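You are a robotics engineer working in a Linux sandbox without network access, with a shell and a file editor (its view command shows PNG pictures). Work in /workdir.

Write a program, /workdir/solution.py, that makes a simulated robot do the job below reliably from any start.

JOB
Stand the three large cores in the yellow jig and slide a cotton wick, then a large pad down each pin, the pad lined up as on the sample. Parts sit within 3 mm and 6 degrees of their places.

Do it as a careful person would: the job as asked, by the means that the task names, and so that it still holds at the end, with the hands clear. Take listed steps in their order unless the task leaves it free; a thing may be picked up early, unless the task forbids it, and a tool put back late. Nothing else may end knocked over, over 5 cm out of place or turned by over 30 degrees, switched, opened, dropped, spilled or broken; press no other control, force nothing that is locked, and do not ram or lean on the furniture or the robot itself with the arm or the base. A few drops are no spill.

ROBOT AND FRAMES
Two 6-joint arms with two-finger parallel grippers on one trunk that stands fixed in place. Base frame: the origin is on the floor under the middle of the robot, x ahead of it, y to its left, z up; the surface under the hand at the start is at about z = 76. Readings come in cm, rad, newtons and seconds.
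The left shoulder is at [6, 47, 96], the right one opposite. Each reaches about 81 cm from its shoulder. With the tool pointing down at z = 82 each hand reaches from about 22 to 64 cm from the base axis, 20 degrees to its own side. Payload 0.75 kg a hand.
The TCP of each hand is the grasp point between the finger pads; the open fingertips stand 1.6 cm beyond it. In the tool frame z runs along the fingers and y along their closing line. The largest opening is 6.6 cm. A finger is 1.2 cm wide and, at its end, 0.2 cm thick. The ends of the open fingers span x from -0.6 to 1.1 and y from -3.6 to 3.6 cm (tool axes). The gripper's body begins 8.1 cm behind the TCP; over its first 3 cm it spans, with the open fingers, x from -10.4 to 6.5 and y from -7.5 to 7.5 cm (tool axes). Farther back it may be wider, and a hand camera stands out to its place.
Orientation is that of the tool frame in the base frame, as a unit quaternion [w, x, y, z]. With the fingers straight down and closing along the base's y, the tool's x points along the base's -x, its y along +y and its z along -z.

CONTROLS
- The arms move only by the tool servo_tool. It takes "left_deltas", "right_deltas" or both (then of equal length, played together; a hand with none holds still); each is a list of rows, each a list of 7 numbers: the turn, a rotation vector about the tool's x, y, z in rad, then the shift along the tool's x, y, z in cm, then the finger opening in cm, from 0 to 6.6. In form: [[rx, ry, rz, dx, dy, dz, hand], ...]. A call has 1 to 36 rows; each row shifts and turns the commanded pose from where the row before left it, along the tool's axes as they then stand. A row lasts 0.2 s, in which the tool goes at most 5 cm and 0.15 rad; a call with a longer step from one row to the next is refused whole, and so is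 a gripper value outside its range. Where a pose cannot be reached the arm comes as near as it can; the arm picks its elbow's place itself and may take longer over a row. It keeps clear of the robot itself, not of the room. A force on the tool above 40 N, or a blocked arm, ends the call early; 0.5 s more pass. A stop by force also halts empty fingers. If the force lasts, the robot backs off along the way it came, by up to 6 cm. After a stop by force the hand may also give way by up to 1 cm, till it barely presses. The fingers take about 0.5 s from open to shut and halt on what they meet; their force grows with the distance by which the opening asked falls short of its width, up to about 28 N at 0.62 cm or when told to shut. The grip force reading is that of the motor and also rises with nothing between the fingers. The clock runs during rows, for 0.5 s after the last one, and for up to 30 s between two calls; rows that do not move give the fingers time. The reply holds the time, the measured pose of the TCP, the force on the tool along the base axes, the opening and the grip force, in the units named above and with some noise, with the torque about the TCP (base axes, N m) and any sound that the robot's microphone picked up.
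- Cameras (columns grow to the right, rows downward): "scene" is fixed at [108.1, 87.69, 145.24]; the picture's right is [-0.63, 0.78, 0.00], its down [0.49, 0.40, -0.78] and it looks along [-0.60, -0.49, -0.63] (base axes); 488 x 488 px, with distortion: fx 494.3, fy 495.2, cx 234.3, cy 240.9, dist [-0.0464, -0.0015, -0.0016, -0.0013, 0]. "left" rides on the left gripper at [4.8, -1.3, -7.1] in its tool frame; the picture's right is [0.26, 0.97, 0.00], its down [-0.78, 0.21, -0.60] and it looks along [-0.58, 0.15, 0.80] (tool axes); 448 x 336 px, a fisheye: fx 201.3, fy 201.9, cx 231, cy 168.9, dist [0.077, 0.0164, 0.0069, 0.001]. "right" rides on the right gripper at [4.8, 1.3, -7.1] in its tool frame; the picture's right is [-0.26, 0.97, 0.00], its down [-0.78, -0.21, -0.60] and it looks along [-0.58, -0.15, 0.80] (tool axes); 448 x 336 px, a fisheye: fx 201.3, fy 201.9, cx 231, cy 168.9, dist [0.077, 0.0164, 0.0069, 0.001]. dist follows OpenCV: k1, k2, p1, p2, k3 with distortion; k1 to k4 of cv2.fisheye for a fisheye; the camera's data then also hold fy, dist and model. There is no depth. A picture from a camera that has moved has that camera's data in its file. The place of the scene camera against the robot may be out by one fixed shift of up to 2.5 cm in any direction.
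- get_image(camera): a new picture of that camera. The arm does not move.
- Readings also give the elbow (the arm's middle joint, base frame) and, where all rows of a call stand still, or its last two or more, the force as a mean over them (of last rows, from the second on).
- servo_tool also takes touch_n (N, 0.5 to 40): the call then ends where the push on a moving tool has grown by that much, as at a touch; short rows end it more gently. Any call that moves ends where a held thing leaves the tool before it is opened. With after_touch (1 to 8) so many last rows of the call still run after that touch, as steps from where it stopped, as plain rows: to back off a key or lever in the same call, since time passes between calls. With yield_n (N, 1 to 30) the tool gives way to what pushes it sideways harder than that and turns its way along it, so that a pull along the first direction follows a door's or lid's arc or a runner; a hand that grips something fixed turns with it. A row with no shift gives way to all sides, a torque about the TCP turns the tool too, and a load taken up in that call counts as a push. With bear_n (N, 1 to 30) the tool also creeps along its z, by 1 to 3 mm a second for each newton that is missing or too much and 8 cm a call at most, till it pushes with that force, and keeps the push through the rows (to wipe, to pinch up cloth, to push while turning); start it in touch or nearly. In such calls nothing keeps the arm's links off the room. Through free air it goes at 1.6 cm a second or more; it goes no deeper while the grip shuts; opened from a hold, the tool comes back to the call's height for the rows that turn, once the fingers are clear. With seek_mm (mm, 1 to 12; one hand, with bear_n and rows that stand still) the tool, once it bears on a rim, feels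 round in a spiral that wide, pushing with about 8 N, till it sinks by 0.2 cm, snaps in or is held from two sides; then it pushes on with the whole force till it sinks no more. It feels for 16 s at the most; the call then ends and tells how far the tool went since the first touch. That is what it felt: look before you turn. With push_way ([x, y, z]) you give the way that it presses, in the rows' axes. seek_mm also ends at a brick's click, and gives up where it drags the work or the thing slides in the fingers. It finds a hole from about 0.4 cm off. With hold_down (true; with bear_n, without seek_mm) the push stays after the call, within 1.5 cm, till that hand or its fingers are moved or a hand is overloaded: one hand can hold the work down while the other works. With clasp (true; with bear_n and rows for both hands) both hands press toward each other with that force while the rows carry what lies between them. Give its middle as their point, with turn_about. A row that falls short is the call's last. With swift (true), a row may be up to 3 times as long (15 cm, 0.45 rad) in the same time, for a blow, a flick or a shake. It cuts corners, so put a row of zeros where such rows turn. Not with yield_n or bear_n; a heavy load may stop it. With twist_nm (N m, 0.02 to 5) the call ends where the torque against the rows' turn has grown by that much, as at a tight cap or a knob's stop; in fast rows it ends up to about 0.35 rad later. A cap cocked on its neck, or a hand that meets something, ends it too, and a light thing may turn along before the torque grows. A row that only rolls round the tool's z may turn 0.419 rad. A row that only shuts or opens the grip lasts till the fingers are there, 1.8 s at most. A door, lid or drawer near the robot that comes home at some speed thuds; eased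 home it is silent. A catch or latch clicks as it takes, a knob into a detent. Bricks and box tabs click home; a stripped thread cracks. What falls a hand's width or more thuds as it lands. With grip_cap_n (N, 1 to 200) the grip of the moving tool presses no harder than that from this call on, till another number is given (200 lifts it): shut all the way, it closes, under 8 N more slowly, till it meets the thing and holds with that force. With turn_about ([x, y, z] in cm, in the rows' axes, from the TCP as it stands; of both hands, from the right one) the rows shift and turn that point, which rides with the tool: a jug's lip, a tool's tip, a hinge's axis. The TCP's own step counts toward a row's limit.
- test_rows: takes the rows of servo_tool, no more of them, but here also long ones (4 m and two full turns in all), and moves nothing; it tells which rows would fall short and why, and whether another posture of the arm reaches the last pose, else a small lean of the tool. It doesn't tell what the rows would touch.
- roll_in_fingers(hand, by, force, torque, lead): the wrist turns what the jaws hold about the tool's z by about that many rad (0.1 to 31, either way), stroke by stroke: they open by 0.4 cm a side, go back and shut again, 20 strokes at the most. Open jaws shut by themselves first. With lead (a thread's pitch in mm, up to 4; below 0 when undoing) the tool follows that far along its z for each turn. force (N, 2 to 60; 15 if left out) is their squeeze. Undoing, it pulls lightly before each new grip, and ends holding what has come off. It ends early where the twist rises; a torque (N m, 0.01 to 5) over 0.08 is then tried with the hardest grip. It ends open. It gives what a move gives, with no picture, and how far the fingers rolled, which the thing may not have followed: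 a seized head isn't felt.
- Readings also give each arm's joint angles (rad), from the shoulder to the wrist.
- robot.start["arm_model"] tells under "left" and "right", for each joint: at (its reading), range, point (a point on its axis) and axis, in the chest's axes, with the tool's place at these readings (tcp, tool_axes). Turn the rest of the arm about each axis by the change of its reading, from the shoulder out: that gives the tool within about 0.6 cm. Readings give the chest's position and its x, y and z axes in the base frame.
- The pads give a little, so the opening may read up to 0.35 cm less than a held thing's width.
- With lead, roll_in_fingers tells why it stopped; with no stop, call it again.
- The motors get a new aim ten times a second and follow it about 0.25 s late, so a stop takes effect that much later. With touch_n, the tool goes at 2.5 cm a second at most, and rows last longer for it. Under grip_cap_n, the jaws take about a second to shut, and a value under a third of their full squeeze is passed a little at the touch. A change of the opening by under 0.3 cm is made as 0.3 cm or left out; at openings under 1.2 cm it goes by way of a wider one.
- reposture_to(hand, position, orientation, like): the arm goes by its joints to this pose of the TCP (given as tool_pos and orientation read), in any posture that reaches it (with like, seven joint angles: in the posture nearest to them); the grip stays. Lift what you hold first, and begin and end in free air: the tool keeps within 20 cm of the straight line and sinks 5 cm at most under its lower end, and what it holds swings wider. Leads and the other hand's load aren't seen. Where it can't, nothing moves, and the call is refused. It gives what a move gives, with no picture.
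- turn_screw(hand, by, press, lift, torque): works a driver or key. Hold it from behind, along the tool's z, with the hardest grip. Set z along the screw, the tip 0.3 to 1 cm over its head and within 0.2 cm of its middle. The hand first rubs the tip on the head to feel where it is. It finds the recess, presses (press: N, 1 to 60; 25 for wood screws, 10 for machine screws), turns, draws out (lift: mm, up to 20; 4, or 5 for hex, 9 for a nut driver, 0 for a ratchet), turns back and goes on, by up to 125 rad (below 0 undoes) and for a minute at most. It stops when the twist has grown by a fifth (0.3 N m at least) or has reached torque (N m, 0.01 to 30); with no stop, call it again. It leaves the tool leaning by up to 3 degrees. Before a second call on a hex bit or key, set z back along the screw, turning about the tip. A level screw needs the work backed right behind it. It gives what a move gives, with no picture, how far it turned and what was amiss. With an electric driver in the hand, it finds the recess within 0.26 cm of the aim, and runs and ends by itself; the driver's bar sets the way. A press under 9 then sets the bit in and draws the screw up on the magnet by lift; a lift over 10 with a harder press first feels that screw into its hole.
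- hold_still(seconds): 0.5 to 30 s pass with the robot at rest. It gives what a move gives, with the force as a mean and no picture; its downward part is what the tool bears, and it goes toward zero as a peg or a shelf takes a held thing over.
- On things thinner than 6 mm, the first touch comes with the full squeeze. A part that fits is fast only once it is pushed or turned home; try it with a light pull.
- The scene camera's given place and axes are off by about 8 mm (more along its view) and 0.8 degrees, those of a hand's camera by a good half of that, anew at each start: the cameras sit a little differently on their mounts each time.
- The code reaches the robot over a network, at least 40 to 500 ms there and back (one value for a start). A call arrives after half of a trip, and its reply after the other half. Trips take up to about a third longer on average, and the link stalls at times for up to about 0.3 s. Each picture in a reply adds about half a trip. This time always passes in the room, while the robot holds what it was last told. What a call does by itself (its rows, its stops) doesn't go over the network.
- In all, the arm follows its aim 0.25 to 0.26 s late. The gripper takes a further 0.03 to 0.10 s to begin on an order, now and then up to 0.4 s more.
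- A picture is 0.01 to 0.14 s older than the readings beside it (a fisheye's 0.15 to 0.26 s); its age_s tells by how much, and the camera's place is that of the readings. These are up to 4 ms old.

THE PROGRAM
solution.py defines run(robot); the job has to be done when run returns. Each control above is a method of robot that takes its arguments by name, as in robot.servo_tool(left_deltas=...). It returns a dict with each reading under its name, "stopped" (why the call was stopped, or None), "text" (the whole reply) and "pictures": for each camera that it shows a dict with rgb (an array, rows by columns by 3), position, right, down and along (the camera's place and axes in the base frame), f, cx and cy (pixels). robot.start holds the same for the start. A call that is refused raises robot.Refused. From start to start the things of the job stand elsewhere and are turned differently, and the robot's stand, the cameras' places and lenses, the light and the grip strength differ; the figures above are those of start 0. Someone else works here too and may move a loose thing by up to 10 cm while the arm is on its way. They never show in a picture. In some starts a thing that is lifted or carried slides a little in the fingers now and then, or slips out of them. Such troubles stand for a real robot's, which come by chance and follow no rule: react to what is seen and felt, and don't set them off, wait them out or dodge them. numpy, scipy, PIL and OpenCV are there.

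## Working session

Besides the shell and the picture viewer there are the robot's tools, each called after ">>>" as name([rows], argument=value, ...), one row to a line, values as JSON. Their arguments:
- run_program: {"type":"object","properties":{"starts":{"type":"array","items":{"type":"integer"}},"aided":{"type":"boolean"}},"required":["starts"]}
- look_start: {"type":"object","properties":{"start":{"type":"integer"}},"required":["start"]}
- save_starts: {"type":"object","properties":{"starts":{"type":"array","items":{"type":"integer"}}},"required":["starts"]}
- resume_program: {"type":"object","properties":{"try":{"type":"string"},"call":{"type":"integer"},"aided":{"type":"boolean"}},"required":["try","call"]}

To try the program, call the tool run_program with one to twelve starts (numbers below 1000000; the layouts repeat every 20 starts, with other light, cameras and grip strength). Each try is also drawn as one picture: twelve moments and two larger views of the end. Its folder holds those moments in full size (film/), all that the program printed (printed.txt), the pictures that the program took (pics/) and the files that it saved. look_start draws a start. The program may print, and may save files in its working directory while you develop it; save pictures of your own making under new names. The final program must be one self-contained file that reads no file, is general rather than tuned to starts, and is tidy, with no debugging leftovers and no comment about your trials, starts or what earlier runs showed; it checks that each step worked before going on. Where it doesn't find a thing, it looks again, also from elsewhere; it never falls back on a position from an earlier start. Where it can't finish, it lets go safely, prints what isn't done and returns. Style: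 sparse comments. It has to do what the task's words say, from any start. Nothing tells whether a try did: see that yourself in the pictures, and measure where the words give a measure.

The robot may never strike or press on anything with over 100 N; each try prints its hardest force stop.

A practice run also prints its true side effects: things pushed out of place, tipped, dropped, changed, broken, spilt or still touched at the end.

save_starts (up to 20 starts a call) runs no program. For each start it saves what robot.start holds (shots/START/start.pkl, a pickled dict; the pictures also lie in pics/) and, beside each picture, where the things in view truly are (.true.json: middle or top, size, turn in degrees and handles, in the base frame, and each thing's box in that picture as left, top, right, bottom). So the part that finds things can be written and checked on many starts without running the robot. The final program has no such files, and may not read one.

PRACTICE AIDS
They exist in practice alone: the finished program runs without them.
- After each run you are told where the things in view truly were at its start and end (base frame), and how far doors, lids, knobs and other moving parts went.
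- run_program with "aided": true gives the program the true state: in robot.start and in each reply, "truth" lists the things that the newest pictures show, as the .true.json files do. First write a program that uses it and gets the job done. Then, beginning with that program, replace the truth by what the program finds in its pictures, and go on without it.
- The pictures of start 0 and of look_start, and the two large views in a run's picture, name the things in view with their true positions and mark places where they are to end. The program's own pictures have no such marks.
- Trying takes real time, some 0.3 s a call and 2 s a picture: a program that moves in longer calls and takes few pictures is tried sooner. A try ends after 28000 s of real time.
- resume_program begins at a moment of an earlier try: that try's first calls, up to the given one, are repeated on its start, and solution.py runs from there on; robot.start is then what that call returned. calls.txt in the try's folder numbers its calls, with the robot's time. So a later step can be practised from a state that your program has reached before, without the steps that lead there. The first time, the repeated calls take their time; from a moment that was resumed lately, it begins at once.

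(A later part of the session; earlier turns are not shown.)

```bash
cd /workdir; ls; cat build.sh; wc -l src/*.py
```

```text
G.pkl
__pycache__
arm1.py
arm2.py
arm3.py
b_old.py
ba.pkl
ba.py
ba2.pkl
ba2.py
build.sh
cam0.py
dbg.py
dev.py
dims.py
drops.pkl
drops.py
drops2.py
e1.py
ed.py
ends.py
exp1.py
exp10.py
exp11.py
exp2.py
exp3.py
exp4.py
exp5.py
exp6.py
exp7.py
exp8.py
exp9.py
final_v1.py
fing.py
fit0.py
fkfit.py
layouts.pkl
lib0.py
lines.sh
mont.py
o.png
o1.txt
o2.txt
pics
pics.py
res.py
resume.sh
runs
shots
slides.pkl
solution.py
src
src_v1
start0
t.py
t1.py
t10.py
t11.py
t12.py
t13.py
t14.py
t15.py
t16.py
t17.py
t18.py
t19.py
t2.py
t20.py
t21.py
t22.py
t3.py
t4.py
t5.py
t6.py
t7.py
t8.py
t9.py
tfit.py
tfit_new.pkl
tfit_old.pkl
tplan.py
v
vs.pkl
#!/bin/bash
# build.sh [final | extra.py]
cd /workdir
if [ "$1" = final ]; then cat src/[a-y]_*.py | grep -v '  #D$' > solution.py; else cat src/[a-y]_*.py $1 dbg.py > solution.py; fi
python3 -m py_compile solution.py && wc -l solution.py
  164 src/a_geom.py
  318 src/b_vision.py
  258 src/c_hand.py
  174 src/d_plan.py
  253 src/e_bench.py
  563 src/f_job.py
 1730 total
```

```bash
cd /workdir; export OMP_NUM_THREADS=1; ./build.sh final; cp solution.py final_v2.py; awk 'length>120' solution.py; grep -nE 'log\(|note\(|#D|truth' solution.py; python3 -m pyflakes solution.py 2>/dev/null; sed -n 1,620p solution.py
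```

```text
1702 solution.py
"""Stands the three large cores in the yellow jig, then slides a wick and a pad down each pin.

Poses are 4x4 matrices in cm, in the jig's frame: its origin is on the table under the middle
of the jig, its y runs along the row of pockets. Each arm is calibrated against the jig with its
own camera, and every part is located by fitting its outline to the pictures.
"""
import collections
import contextlib
import copy
import functools
import itertools

import cv2
import numpy as np
from numpy.linalg import inv, norm
from scipy.spatial.transform import Rotation

X, Y, Z = np.eye(3)
DEG = np.pi / 180


class Trouble(Exception):
    """A step did not work."""


# ---------------------------------------------------------------- poses

def rot(v):
    v = np.asarray(v, float)
    a = norm(v, axis=-1)[..., None, None] / np.pi
    k = np.cross(np.eye(3), v[..., None, :])
    return np.eye(3) + np.sinc(a) * k + 0.5 * np.sinc(a / 2) ** 2 * k @ k


def pose(p=(0, 0, 0), R=np.eye(3)):
    p, R = np.asarray(p, float), np.asarray(R, float)
    T = np.zeros(np.broadcast_shapes(p.shape[:-1], R.shape[:-2]) + (4, 4))
    T[..., :3, :3], T[..., :3, 3], T[..., 3, 3] = R, p, 1
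    return T


def turn(axis, angle):
    return pose(R=rot(np.multiply.outer(angle, axis)))


def step(x):
    """The pose for a shift and a rotation vector."""
    x = np.asarray(x, float)
    return pose(x[..., :3], rot(x[..., 3:]))


def unstep(T):
    w = Rotation.from_matrix(T[..., :3, :3].reshape(-1, 3, 3)).as_rotvec()
    return np.concatenate([T[..., :3, 3], w.reshape(T.shape[:-2] + (3,))], -1)


def apply(T, points):
    return np.asarray(points) @ T[..., :3, :3].swapaxes(-1, -2) + T[..., None, :3, 3]


def between(A, B, t):
    return A @ step(np.multiply.outer(t, unstep(inv(A) @ B)))


def unit(v):
    return v / (norm(v, axis=-1, keepdims=True) + 1e-12)


def grid(*axes):
    return np.stack(np.meshgrid(*axes, indexing="ij"), -1).reshape(-1, len(axes)).astype(float)


def spread(*sigmas):
    return np.diag(np.square(np.hstack(sigmas)))


def linearise(f, x):
    r = f(x + 1e-5 * np.eye(len(x) + 1, len(x), -1))
    return r[0], (r[1:] - r[0]).T / 1e-5


def free_in(frame, T, *sigmas):
    """The covariance, in its own frame, of a pose that may shift and turn so much in another."""
    A = inv(T) @ frame
    J = linearise(lambda d: unstep(A @ step(d) @ inv(A)), np.zeros(6))[1]
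    return J @ spread(*sigmas) @ J.T


# ---------------------------------------------------------------- arm geometry

UPPER, FORE, TOOL, BEND = 30.594, 30.0, 20.0, 0.1974
Q_LOW = np.array([-3.0, -1.75, 0.42, -2.4, 0.22, -3.0])
Q_HIGH = np.array([3.0, 1.17, 2.9, 2.4, 2.1, 3.0])


def forward(side, q):
    """The tool's pose in the base frame; side is 1 for the right arm and -1 for the left."""
    q = np.moveaxis(q, -1, 0)
    return (pose((6, -47 * side, 96)) @ turn(Z, side * q[0]) @ turn(Y, q[1] + BEND)
            @ pose(UPPER * Z) @ turn(Y, q[2] - BEND) @ pose(FORE * Z) @ turn(Z, side * q[3])
            @ turn(Y, q[4]) @ turn(Z, side * q[5]) @ pose(TOOL * Z))


def backward(side, T):
    x, y, z = np.moveaxis(T[..., :3, 3] - TOOL * T[..., :3, 2] - (6, -47 * side, 96), -1, 0)
    heading, out = np.arctan2(y, x), np.hypot(x, y)
    elbow = np.arccos(np.clip((out**2 + z**2 - UPPER**2 - FORE**2) / (2 * UPPER * FORE), -1, 1))
    lean = np.arctan2(out, z) - np.arctan2(FORE * np.sin(elbow), UPPER + FORE * np.cos(elbow))
    M = turn(Y, -lean - elbow) @ turn(Z, -heading) @ T
    return np.stack([side * heading, lean - BEND, elbow + BEND,
                     side * np.arctan2(M[..., 1, 2], M[..., 0, 2]),
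                     np.arccos(np.clip(M[..., 2, 2], -1, 1)),
                     side * np.arctan2(M[..., 2, 1], -M[..., 2, 0])], -1)


def leeway(q):
    """How far, in rad, a posture is from the nearest joint limit or stretched pose."""
    return np.minimum(q - Q_LOW, Q_HIGH - q).min(-1)


def gripper_spheres(side, opening):
    """Rows of x, y, z, radius that cover a hand, in its tool frame."""
    rows = []
    for depth, s, across in grid([0, 0.6, 1.3, 2.1, 3, 4, 5.2, 6.5, 8], (-1, 1), (0, 0.5, 1)):
        x = (1 - across) * max(-0.2 - 0.36 * depth, -2.6) + across * (0.85 + 0.2 * depth)
        for y in (0.1 + 0.1 * depth, 0.25 + 0.43 * depth):
            rows.append([x, s * (opening / 2 + y), 1.55 - depth, 0.1 + 0.04 * depth])
    return np.vstack([rows,
                      grid((-2.3, 0, 2.3), np.linspace(-7.2, 7.2, 9), (-8.4, -11), [0.8]),
                      grid(np.linspace(-10.1, -4, 5), (-1.9, 0, 1.9), (-8.4, -10.4, -12.5), [0.8]),
                      grid((4.2, 6.1), (1.3 * side - 0.9, 1.3 * side + 0.9), (-7.2, -9), [0.8]),
                      grid([0], [0], (-13, -16.5, -20), [4.6])])


def box(centre, half, T=np.eye(4)):
    return inv(T @ pose(centre)), np.array(half, float)


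def distance(points, boxes):
    nearest = np.full(len(points), np.inf)
    for into, half in boxes:
        x, y, z = np.moveaxis(np.abs(apply(into, points)) - half, -1, 0)
        outside = np.sqrt(np.maximum(x, 0) ** 2 + np.maximum(y, 0) ** 2 + np.maximum(z, 0) ** 2)
        nearest = np.minimum(nearest, outside + np.minimum(np.maximum(np.maximum(x, y), z), 0))
    return nearest


def gaps(T, spheres, boxes):
    """The gap between the boxes and each sphere, for each pose in T that carries the spheres."""
    points = apply(T, spheres[:, :3])
    return distance(points.reshape(-1, 3), boxes).reshape(points.shape[:-1]) - spheres[:, 3]


def blocked(points, eye, boxes):
    """Which points have a box between them and the eye."""
    hit = np.zeros(len(points), bool)
    for into, half in boxes:
        start = apply(into, points)
        ends = (np.array([-half, half])[:, None] - start) / (apply(into, [eye]) - start + 1e-9)
        enter, leave = ends.min(0).max(1), ends.max(0).min(1)
        hit |= (np.maximum(enter, 0) < np.minimum(leave, 1))
    return hit


# ---------------------------------------------------------------- pictures and outline fitting

# Colour planes; EITHER is the strongest of the others, with no side known to be brighter.
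LIGHT, YELLOW, WHITE, EITHER = range(4)


class View:
    """A fisheye picture and the pose it was taken from."""

    def __init__(self, picture, T):
        self.T, self.k, self.screens = T, picture["dist"], []
        self.f = np.array([picture["f"], picture["fy"]])
        self.c = np.array([picture["cx"], picture["cy"]])
        self.rgb = picture["rgb"].astype(np.float32)
        r, g, b = np.moveaxis(self.rgb, -1, 0)
        self.planes = np.dstack([0.45 * (r + g) + 0.1 * b, 0.7 * (r - b), np.minimum(r, b)])
        soft = cv2.GaussianBlur(self.planes, (0, 0), 1.2)
        slope = np.stack([np.gradient(soft, axis=1), np.gradient(soft, axis=0)], -1)
        v, u = np.indices(r.shape)
        slope = np.concatenate([slope, slope[v, u, norm(slope, axis=-1).argmax(-1)][:, :, None]], 2)
        self.slope = slope / (norm(slope, axis=-1, keepdims=True) + 5)
        self.free = np.pad(np.hypot(u - self.c[0], v - self.c[1])[3:-3, 3:-3] < 232, 3)

    def at(self, T):
        other = copy.copy(self)
        other.T = T
        return other

    def project(self, points):
        C = apply(inv(self.T), points)
        r = np.hypot(C[..., 0], C[..., 1]) + 1e-12
        t = np.minimum(np.arctan2(r, C[..., 2]), 1.5)
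        bent = t * (1 + t * t * np.polyval(self.k[::-1], t * t))
        return C[..., :2] * (bent / r)[..., None] * self.f + self.c

    def pixel(self, uv):
        rows, columns = self.free.shape
        index = np.clip(np.rint(uv).astype(int), 0, (columns - 1, rows - 1))
        return index[..., 1], index[..., 0]

    def sees(self, points):
        return self.free[self.pixel(self.project(points))] & ~blocked(points, self.T[:3, 3], self.screens)

    def behind(self, screens):
        """The same view, leaving out what these boxes hide."""
        other = copy.copy(self)
        other.screens = screens
        return other

    def hide(self, points, margin=2):
        """Leaves out what lies behind the hull of these points."""
        mask = np.zeros(self.free.shape, np.uint8)
        hull = cv2.convexHull(np.rint(self.project(points)).astype(np.int32))
        cv2.fillConvexPoly(mask, hull, 1)
        cv2.polylines(mask, [hull], True, 1, 2 * margin)
        self.free = self.free & (mask == 0)

    def sample(self, image, uv):
        uv = uv.astype(np.float32)
        return cv2.remap(image, uv[..., 0], uv[..., 1], cv2.INTER_LINEAR)

    def normals(self, edges, T):
        """Where the edge points fall, and the picture's direction towards their brighter side."""
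        uv, along, bright = (self.project(apply(T, edges[:, :3] + 0.01 * d))
                             for d in (0, edges[:, 3:6], edges[:, 6:9]))
        n = unit((along - uv)[:, ::-1] * (-1, 1))
        return uv, n * np.sign((n * (bright - uv)).sum(1))[:, None]

    def match(self, edges, poses):
        """How well the outline agrees with the picture at each of some similar poses."""
        n = self.normals(edges, poses[0])[1]
        v, u = self.pixel(self.project(apply(poses, edges[:, :3])))
        agree = (self.slope[v, u, edges[:, 9].astype(int)] * n).sum(-1)
        agree = np.where(edges[:, 9] == EITHER, np.abs(agree), agree)
        return np.where(self.free[v, u], agree, 0.1).mean(-1)

    def snap(self, edges, T, reach):
        """The nearest picture edge to each outline point: place, normal and weight."""
        uv, n = self.normals(edges, T)
        s, i = np.arange(-reach - 1.5, reach + 1.6, 0.5), np.arange(len(edges))
        line = uv[:, None] + s[:, None] * n[:, None]
        beside = n[:, None, ::-1] * (-1, 1)
        level = sum(self.sample(self.planes, line + d * beside) for d in (-1, 0, 1)) / 3
        s, rise = s[2:-2], (level[:, 4:] - level[:, :-4]) / 2
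        rise = np.dstack([rise, np.abs(rise).max(-1)])[i, :, edges[:, 9].astype(int)]
        peak = (rise[:, 1:-1] >= rise[:, :-2]) & (rise[:, 1:-1] >= rise[:, 2:])
        merit = peak * np.sqrt(np.maximum(rise[:, 1:-1], 0)) * np.exp(-0.5 * (s[1:-1] / reach) ** 2)
        k = merit.argmax(1) + 1
        a, b, c = rise[i, k - 1], rise[i, k], rise[i, k + 1]
        found = uv + n * (s[k] + np.clip((c - a) / (8 * b - 4 * a - 4 * c + 1e-6), -0.5, 0.5))[:, None]
        good = (b > 3.5) & peak[i, k - 1] & self.free[self.pixel(found)]
        return found, n, good * np.minimum(b / 12, 1)


class Fit:
    """The pose near T, within the covariance, at which outlines best fit their views."""

    def __init__(self, pairs, T, covariance, reaches=(5, 4, 3, 2, 2), start=None):
        prior = inv(covariance)
        x = np.zeros(6) if start is None else unstep(inv(T) @ start)
        for reach in reaches:
            self.T, rows = T @ step(x), []
            for view, outline in pairs:
                edges = outline((inv(self.T) @ view.T)[:3, 3])
                edges = edges[view.sees(apply(self.T, edges[:, :3]))]
                if len(edges):
                    found, n, weight = view.snap(edges, self.T, reach)
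                    r, J = linearise(lambda d: ((view.project(apply(self.T @ step(d), edges[:, :3]))
                                                 - found) * n).sum(-1), np.zeros(6))
                    rows.append(np.column_stack([J, r, weight]))
            rows = np.vstack(rows + [np.zeros((1, 8))])
            J, r, weight, d = rows[:, :6], rows[:, 6], rows[:, 7], np.zeros(6)
            for _ in range(8):
                w = weight / np.sqrt(1 + ((r + J @ d) * 4 / reach) ** 2)
                A = J * w[:, None]
                d = -np.linalg.solve(A.T @ A + prior, A.T @ (r * w) + prior @ x)
            x, miss = unstep(inv(T) @ self.T @ step(d)), r + J @ d
        self.T, self.rows = T @ step(x), np.column_stack([A, miss * w])
        self.covariance = inv(A.T @ A + prior)
        self.count = len(rows) - 1
        self.support = np.sum((weight > 0) & (np.abs(miss) < 0.9)) / max(self.count, 20)


def search(pairs, T, covariance):
    """Like Fit, for a pose that may be many pixels off."""
    random, root = np.random.default_rng(0), np.linalg.cholesky(covariance)
    outlines = [(view, outline((inv(T) @ view.T)[:3, 3])) for view, outline in pairs]
    outlines = [(view, edges[~blocked(apply(T, edges[:, :3]), view.T[:3, 3], view.screens)])
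                for view, edges in outlines]
    kept = np.zeros((1, 6))
    for width, count, keep in ((1.2, 2500, 30), (0.3, 900, 12), (0.12, 600, 4)):
        tried = np.vstack([kept, kept[random.integers(len(kept), size=count)]
                           + width * random.standard_normal((count, 6))])
        poses = T @ step(tried @ root.T)
        merit = sum(view.match(edges[::len(edges) // 90 + 1], poses) for view, edges in outlines if len(edges))
        kept = tried[np.argsort(0.002 * (tried**2).sum(1) - merit / len(pairs))[:keep]]
    fits = [Fit(pairs, T, covariance, start=T @ step(root @ x)) for x in kept]
    return max(fits, key=lambda fit: fit.support)


# ---------------------------------------------------------------- outlines
# An outline is a table of points, each with its tangent, its brighter side and a colour plane,
# for an eye at a given place in the thing's own frame.

def line(a, b, bright, plane, count, trim=0.15):
    a, b = np.array(a, float), np.array(b, float)
    points = a + np.linspace(trim, norm(b - a) - trim, count)[:, None] * unit(b - a)
    return np.hstack([points, np.tile(np.r_[unit(b - a), bright, plane], (count, 1))])


@functools.lru_cache(None)
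def oval(a, b, power, count):
    """Points round a superellipse, and its outward normals there."""
    angle = (np.arange(count) + 0.5) * 2 * np.pi / count
    way = np.column_stack([np.cos(angle), np.sin(angle), 0 * angle])
    way /= norm(way, power, axis=1, keepdims=True)
    return way * (a, b, 0), unit(np.sign(way) * np.abs(way) ** (power - 1) / (a, b, 1))


def rim(shape, z, sign, plane, count):
    points, out = oval(*shape, count)
    return np.column_stack([points + z * Z, np.cross(Z, out), -sign * out, np.full(count, plane)])


def flanks(shape, low, high, eye, sign, plane, count):
    """The two lines where an upright oval rod turns away from the eye."""
    points, out = oval(*shape, 180)
    front = ((eye - points) * out).sum(1) > 0
    return np.vstack([np.empty((0, 10))]
                     + [line(points[i] + low * Z, points[i] + high * Z, -sign * out[i], plane, count)
                        for i in np.flatnonzero(front != np.roll(front, 1))])


def cap(shape, z, up, eye, plane, count):
    """The part of a pale rod's end that stands against the background."""
    edges = rim(shape, z, 1, plane, count)
    front = ((eye - edges[:, :3]) * edges[:, 6:9]).sum(1) < 0
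    shown = up * (eye[2] - z) > 0
    if not shown:
        edges[:, 6:9] = 0.3 * edges[:, 6:9] - up * Z
    return edges[front != shown]


def pad_outline(eye):
    shape, end, steep = (2.185, 1.245, 2.72), np.sign(eye[2]), (abs(eye[2]) - 1.7) / norm(eye[:2])
    edges = [flanks(shape, -1.6, 1.6, eye, 1, EITHER, 12)]
    edges += [cap(shape, up * 1.64, up, eye, EITHER, 40) for up in (-1, 1)]
    if steep > 0.35:
        face = rim((2.13, 1.195, 2.72), end * 1.71, 1, EITHER, 24)
        edges.append(face[face[:, 6:8] @ unit(eye[:2]) < -0.3])
    if steep > 0.9:
        edges.append(rim((0.44, 0.44, 2), end * 1.56, -1, WHITE, 12))
    return np.vstack(edges)


def squashed(outline, axis, ratio):
    scale = np.eye(3) + (ratio - 1) * np.outer(axis, axis)

    def narrower(eye):
        edges = outline(inv(scale) @ eye)
        return np.hstack([(edges[:, :9].reshape(-1, 3) @ scale).reshape(-1, 9), edges[:, 9:]])
    return narrower


def wick_outline(eye):
    shape = (0.4, 0.4, 2)
    edges = [flanks(shape, -1.18, 1.18, eye, 1, EITHER, 12)]
    for up in (-1, 1):
        edges.append(cap(shape, up * 1.18, up, eye, EITHER, 16))
        if up * eye[2] > 1.2 + 0.4 * norm(eye[:2]):
            edges.append(rim((0.21, 0.21, 2), up * 1.18, -1, WHITE, 10))
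    return np.vstack(edges)


PIN_TIP = 4.6
CORE_SOLID = [box((0.1, 0, -2.5), (1.8, 0.7, 2.1)), box((0, 0, -1.3), (1.5, 1.0, 0.9)),
              box((0, 0, -0.18), (1.85, 0.9, 0.1))]
LABEL = np.array([[-1.377, 0.834, -3.86], [1.257, 0.834, -3.86], [1.257, 0.834, -2.35], [-1.377, 0.834, -2.35]])


def core_outline(eye):
    flange, ball = (2.192, 1.22, 2.72), (PIN_TIP - 0.165) * Z
    sight = unit(eye - ball)
    out = rot(np.outer(np.linspace(-0.9, 0.9, 5), sight)) @ unit(Z - sight[2] * sight)
    edges = [flanks((0.15, 0.15, 2), 1.5, PIN_TIP - 0.1, eye, 1, EITHER, 12),
             np.column_stack([ball + 0.15 * out, np.cross(sight, out), -out, np.full(len(out), EITHER)]),
             cap(flange, -0.03, 1, eye, EITHER, 40), cap(flange, -0.37, -1, eye, EITHER, 40),
             flanks((1.782, 1.026, 3), -2.1, -0.7, eye, -1, LIGHT, 6)]
    if eye[1] > 0.3 * norm(eye):
        edges += [line(a, b, LABEL.mean(0) - (a + b) / 2, LIGHT, 8, 0.25)
                  for a, b in zip(LABEL, np.roll(LABEL, 1, 0))]
    edges = np.vstack(edges)
    return edges[~blocked(edges[:, :3], eye, CORE_SOLID)]


POCKETS = (-6.6, 0.0, 6.6)
RACK = np.array([-10.51, -4.5, 0.0])
PEGS = RACK + grid([0], (-3.6, 0, 3.6), [0])
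SAMPLE = np.array([0.5, 18.7, 0.0])


def station_outline(eye):
    hx, hy, top, foot = 1.9, 9.79, 2.953, 0.43
    rack, edges = RACK + 0.593 * Z, []
    for s in (-1, 1):
        flank, end = s * eye[0] > hx + 0.3, s * eye[1] > hy + 0.3
        edges += [line((s * hx, -hy, top), (s * hx, hy, top), -s * X, LIGHT if flank else YELLOW, 36),
                  line((-hx, s * hy, top), (hx, s * hy, top), -s * Y, LIGHT if end else YELLOW, 12),
                  line(rack + (s * 1.288, -6.4, 0), rack + (s * 1.288, 6.4, 0), -s * X, WHITE, 22),
                  line(rack + (-1.288, s * 6.4, 0), rack + (1.288, s * 6.4, 0), -s * Y, WHITE, 8)]
        for t in (-1, 1):
            if end != (t * eye[0] > hx + 0.3):
                edges.append(line((t * hx, s * hy, foot), (t * hx, s * hy, top),
                                  -t * X if end else -s * Y, YELLOW, 7))
        if end:
            edges.append(line((-hx, s * hy, foot), (hx, s * hy, foot), Z, YELLOW, 10))
        if s * eye[1] > 0:
            edges.append(line((-2.2, s * 11.39, 0.33), (2.2, s * 11.39, 0.33), -s * Y, WHITE, 10))
        for y in POCKETS:
            if s * eye[0] > 0.6 * eye[2]:
                edges.append(line((s * 1.068, y - 2, top), (s * 1.068, y + 2, top), s * X, LIGHT, 7))
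            if s * (eye[1] - y) > 0.6 * eye[2]:
                edges.append(line((-1, y + s * 2.014, top), (1, y + s * 2.014, top), s * Y, LIGHT, 5))
        if eye[0] < -6:
            z = 1.643 + s * 0.629
            edges += [line((-hx, s * 3.535, 1), (-hx, s * 3.535, 2.3), s * Y, YELLOW, 4),
                      line((-hx, -3.5, z), (-hx, 3.5, z), s * Z, YELLOW, 10)]
    return np.vstack(edges)


def finger_outline(opening):
    def outline(eye):
        edges = []
        for s in (-1, 1):
            far, near = np.array([[-0.155, s * opening / 2, 1.6], [0.827, s * opening / 2, 1.6]])
            outer = near + s * 0.187 * Y
            edges += [line(far, far + 4.5 * np.array([-0.363, s * 0.101, -1]), -X, LIGHT, 20, 0.25),
                      line(outer, outer + 3 * np.array([0.203, s * 0.434, -1]), X, LIGHT, 14, 0.25)]
            if opening / 2 > s * eye[1] + 0.4:
                edges.append(line(far, near, Z, LIGHT, 5, 0.25))
        return np.vstack(edges)
    return outline


def finger_hull(s, opening):
    depth = np.linspace(0, 9.1, 8)[:, None]
    points = np.vstack([(-0.155, 0, 1.6) + depth * (-0.363, 0.101, -1),
                        (0.827, 0, 1.6) + depth * (0.203, 0.101, -1),
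                        (0.827, 0.187, 1.6) + depth * (0.203, 0.434, -1)])
    return (points + opening / 2 * Y) * (1, s, 1)


def plan_view(view, image, height, centre, half, cell):
    """The image laid flat at a height: rows run along x and columns along y."""
    xs, ys = (np.arange(c - h, c + h, cell) for c, h in zip(centre, half))
    points = grid(xs, ys, [height]).reshape(len(xs), len(ys), 3)
    uv = view.project(points)
    return view.sample(image, uv), view.free[view.pixel(uv)], points


def spot_jig(view):
    """The rough pose of the one yellow bar of the jig's size in a picture, or None."""
    r, g, b = np.moveaxis(view.rgb, -1, 0)
    yellow = ((np.minimum(r, g) > 1.2 * b + 15) & (np.abs(r - g) < 0.25 * r)).astype(np.float32)
    flat, _, points = plan_view(view, yellow, 2.2, (0, 0), (30, 40), 0.25)
    best = (0.4, None)
    for yaw in np.arange(-24, 25, 4) * DEG:
        cells = np.abs(apply(turn(Z, -yaw), grid(*[np.arange(-56, 57) / 4] * 2, [0])))
        inside = (cells[:, 0] < 2) & (cells[:, 1] < 9.8)
        around = (cells[:, 0] < 5.5) & (cells[:, 1] < 13) & ~((cells[:, 0] < 3) & (cells[:, 1] < 11))
        kernel = inside / inside.sum() - 1.5 * around / around.sum()
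        merit = cv2.filter2D(flat, -1, kernel.reshape(113, 113).astype(np.float32))
        at = np.unravel_index(merit.argmax(), merit.shape)
        if merit[at] > best[0]:
            best = (merit[at], pose(points[at] * (1, 1, 0)) @ turn(Z, yaw))
    return best[1]


# ---------------------------------------------------------------- hands

WIDE = 6.6
FIRM = 0.7  # The least grip force, in N, that shows something between resting fingers.
SHOULDER = np.eye(6)[1]
MOUNTS = {-1: step((4.8, -1.27, -7.1, -0.5435, -0.419, 1.2635)),
          1: step((4.8, 1.27, -7.1, -0.448, -0.583, 1.76))}
# Joint offsets, then where the base stands, then how the fingers sit on the wrist.
ARM_PRIOR = spread([0.035] * 6, [3] * 3, 0.012, 0.012, 0.07, [0.1] * 3, [0.006] * 3)
VIEW_NOISE = spread([0.04] * 3, [0.0018] * 3)
# The table, the jig and its foot, the sample, and the wicks' rack with its pegs.
FIXTURES = [box((0, 0, -50.15), (200, 200, 50)), box((0, 0, 1.5), (1.9, 9.8, 1.5)),
            box((0, 0, 0), (2.2, 11.4, 0.6)), box(SAMPLE, (1.7, 2.4, 10.2)), box(SAMPLE, (1.7, 4.4, 0.6)),
            box(RACK, (1.3, 6.4, 0.5)), *(box(peg, (0.2, 0.2, 1.6)) for peg in PEGS)]
# The back of the bench, where other things stand and the hands keep out.
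CLUTTER = [box((18, 25.5, 0), (11.5, 10, 2.2)), box((25, 60, 0), (20, 21, 5)),
           box((36, 0, 0), (18, 40, 9))]


class Drive:
    """Learns how far the aim has to lead each joint: its sag, its friction, and the aim's own error."""

    PIVOT = pose((35, 0, 95))
    JITTER = spread([0.05] * 3, [0.002] * 3)

    def __init__(self, side, q):
        self.side, self.aim = side, forward(side, q)
        self.band = np.array([0, -14, -4, 0, -2, 0, 1.6, 13, 6, 3, 3, 3.6]) / 1000
        self.covariance = spread([0.25] * 3, [0.005] * 3, np.array([0.5, 4, 2, 2, 2, 1, 0.5, 3, 2, 1, 1, 1]) / 1000)

    def lose_aim(self, q):
        self.aim = forward(self.side, q + 0.5 * self.terms(q, 0) @ self.band)
        self.covariance[:6], self.covariance[:, :6] = 0, 0
        self.covariance[:6, :6] = spread([0.4] * 3, [0.008] * 3)

    def terms(self, q, way):
        reach = UPPER * np.sin(q[1] + BEND) + FORE * np.sin(q[1] + q[2]) + 6 * np.sin(q[1] + q[2] + q[4])
        load = np.diag([1, np.clip(reach / 38 - 0.38, 0.4, 1.3), 1, 1, 1, 1])
        return np.hstack([load, load * way])

    def aim_for(self, q, way):
        return forward(self.side, q + self.terms(q, way) @ self.band)

    def learn(self, wanted, got, way, distance):
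        def shifted(x):
            return self.PIVOT @ step(x) @ inv(self.PIVOT) @ self.aim

        J = linearise(lambda x: backward(self.side, shifted(x)), np.zeros(6))[1]
        own = linearise(lambda x: backward(self.side, self.aim @ step(x)), np.zeros(6))[1]
        moved = way != 0
        H = np.hstack([-J, self.terms(wanted, way)])[moved]
        noise = (own @ self.JITTER @ own.T + spread([0.0012] * 6))[moved][:, moved]
        P = self.covariance + (0.02 + min(distance, 1)) * spread(
            [0.02] * 3, [0.0005] * 3, np.array([0.4, 3, 2, 2, 2, 1, 0.2, 1.5, 1, 0.5, 0.5, 0.5]) / 1000)
        gain = P @ H.T @ inv(H @ P @ H.T + noise)
        change = gain @ np.clip(wanted - got, -0.03, 0.03)[moved]
        self.aim, self.band, self.covariance = shifted(change[:6]), self.band + change[6:], P - gain @ H @ P


class Hand:
    """One arm with its gripper and camera: calibration, and moves that allow for joint friction."""

    def __init__(self, robot, name):
        self.robot, self.name, self.side = robot, name, 1 if name == "right" else -1
        self.mount, self.base = MOUNTS[self.side], pose((-48, 0, -76))
        self.x, self.covariance, self.sightings = np.zeros(18), ARM_PRIOR, []
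        self.opening = WIDE
        self.read(robot.start)
        self.drive = Drive(self.side, self.q)

    def read(self, reply):
        """Takes in a reply; the tool's position refines the coarse joint readings."""
        name = self.name
        coarse = np.delete(np.array(reply[name + "_joint angles"], float), 2)
        miss, J = linearise(lambda q: forward(self.side, q)[:, :3, 3] - reply[name + "_tool_pos"], coarse)
        self.q = coarse - J.T @ np.linalg.solve(J @ J.T + 100 * np.eye(3), miss)
        self.width, self.pinch = reply[name + "_gripper_width"], reply[name + "_finger_force"]

    def tool_at(self, q, x=None):
        x = self.x if x is None else x
        return step(x[..., 6:12]) @ self.base @ forward(self.side, q + x[..., :6]) @ step(x[..., 12:])

    @property
    def tool(self):
        return self.tool_at(self.q)

    def joints(self, T):
        x = self.x
        return backward(self.side, inv(step(x[6:12]) @ self.base) @ T @ inv(step(x[12:]))) - x[:6]

    def platform(self):
        return box((0, 0, 80), (18, 60, 12), step(self.x[6:12]) @ self.base)

    def send(self, aims, **limits):
        """Runs the aim through these poses, a row each; tells why if the robot stopped early."""
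        rows, drive = [], self.drive
        for aim in aims:
            d = unstep(inv(drive.aim) @ aim)
            parts = int(max(norm(d[:3]) / 4.8, norm(d[3:]) / 0.145)) + 1
            path = between(drive.aim, aim, np.linspace(0, 1, parts + 1))
            rows += [[*np.roll(row, 3).round(7).tolist(), self.opening]
                     for row in unstep(inv(path[:-1]) @ path[1:])]
            drive.aim = aim
        for first in range(0, len(rows), 36):
            try:
                reply = self.robot.servo_tool(**{self.name + "_deltas": rows[first:first + 36]}, **limits)
                self.read(reply)
            except self.robot.Refused as refusal:
                reply = {"stopped": f"refused: {refusal}"}
            if reply["stopped"]:
                drive.lose_aim(self.q)
                return reply["stopped"]
        return None

    def follow(self, path, learn=True, resumes=3):
        """Leads the joints through a list of postures, then slackens them so that they stay."""
        aims, way, before, start = [], np.zeros(6), self.q, self.q
        for q in path:
            moves = np.abs(q - before) > (3e-4, 3e-4, 5e-4, 1e-3, 1e-3, 2e-3)
            way, before = np.where(moves, np.sign(q - before), way), np.where(moves, q, before)
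            aims.append(self.drive.aim_for(q, way))
        stopped = self.send(aims + [aims[-1]] * 2 + [self.drive.aim_for(path[-1], 0)])
        if stopped and "left the tool" in stopped and resumes:
            # Foam that yields in the fingers can be reported as lost while it is still there.
            self.grip(self.opening)
            if self.width > 0.2:
                return self.follow(path[norm(path - self.q, axis=1).argmin():], learn, resumes - 1)
        if stopped:
            raise Trouble(f"the {self.name} arm {stopped}")
        if learn:
            self.drive.learn(path[-1], self.q, way, np.abs(path[-1] - start).max())

    def sweep(self, *postures):
        """Goes through postures in joint space, easing in and out."""
        knots = np.array([self.q, *postures])
        dense = np.vstack([np.linspace(a, b, 20, endpoint=False) for a, b in zip(knots, knots[1:])]
                          + [knots[-1]])
        T = forward(self.side, dense)
```

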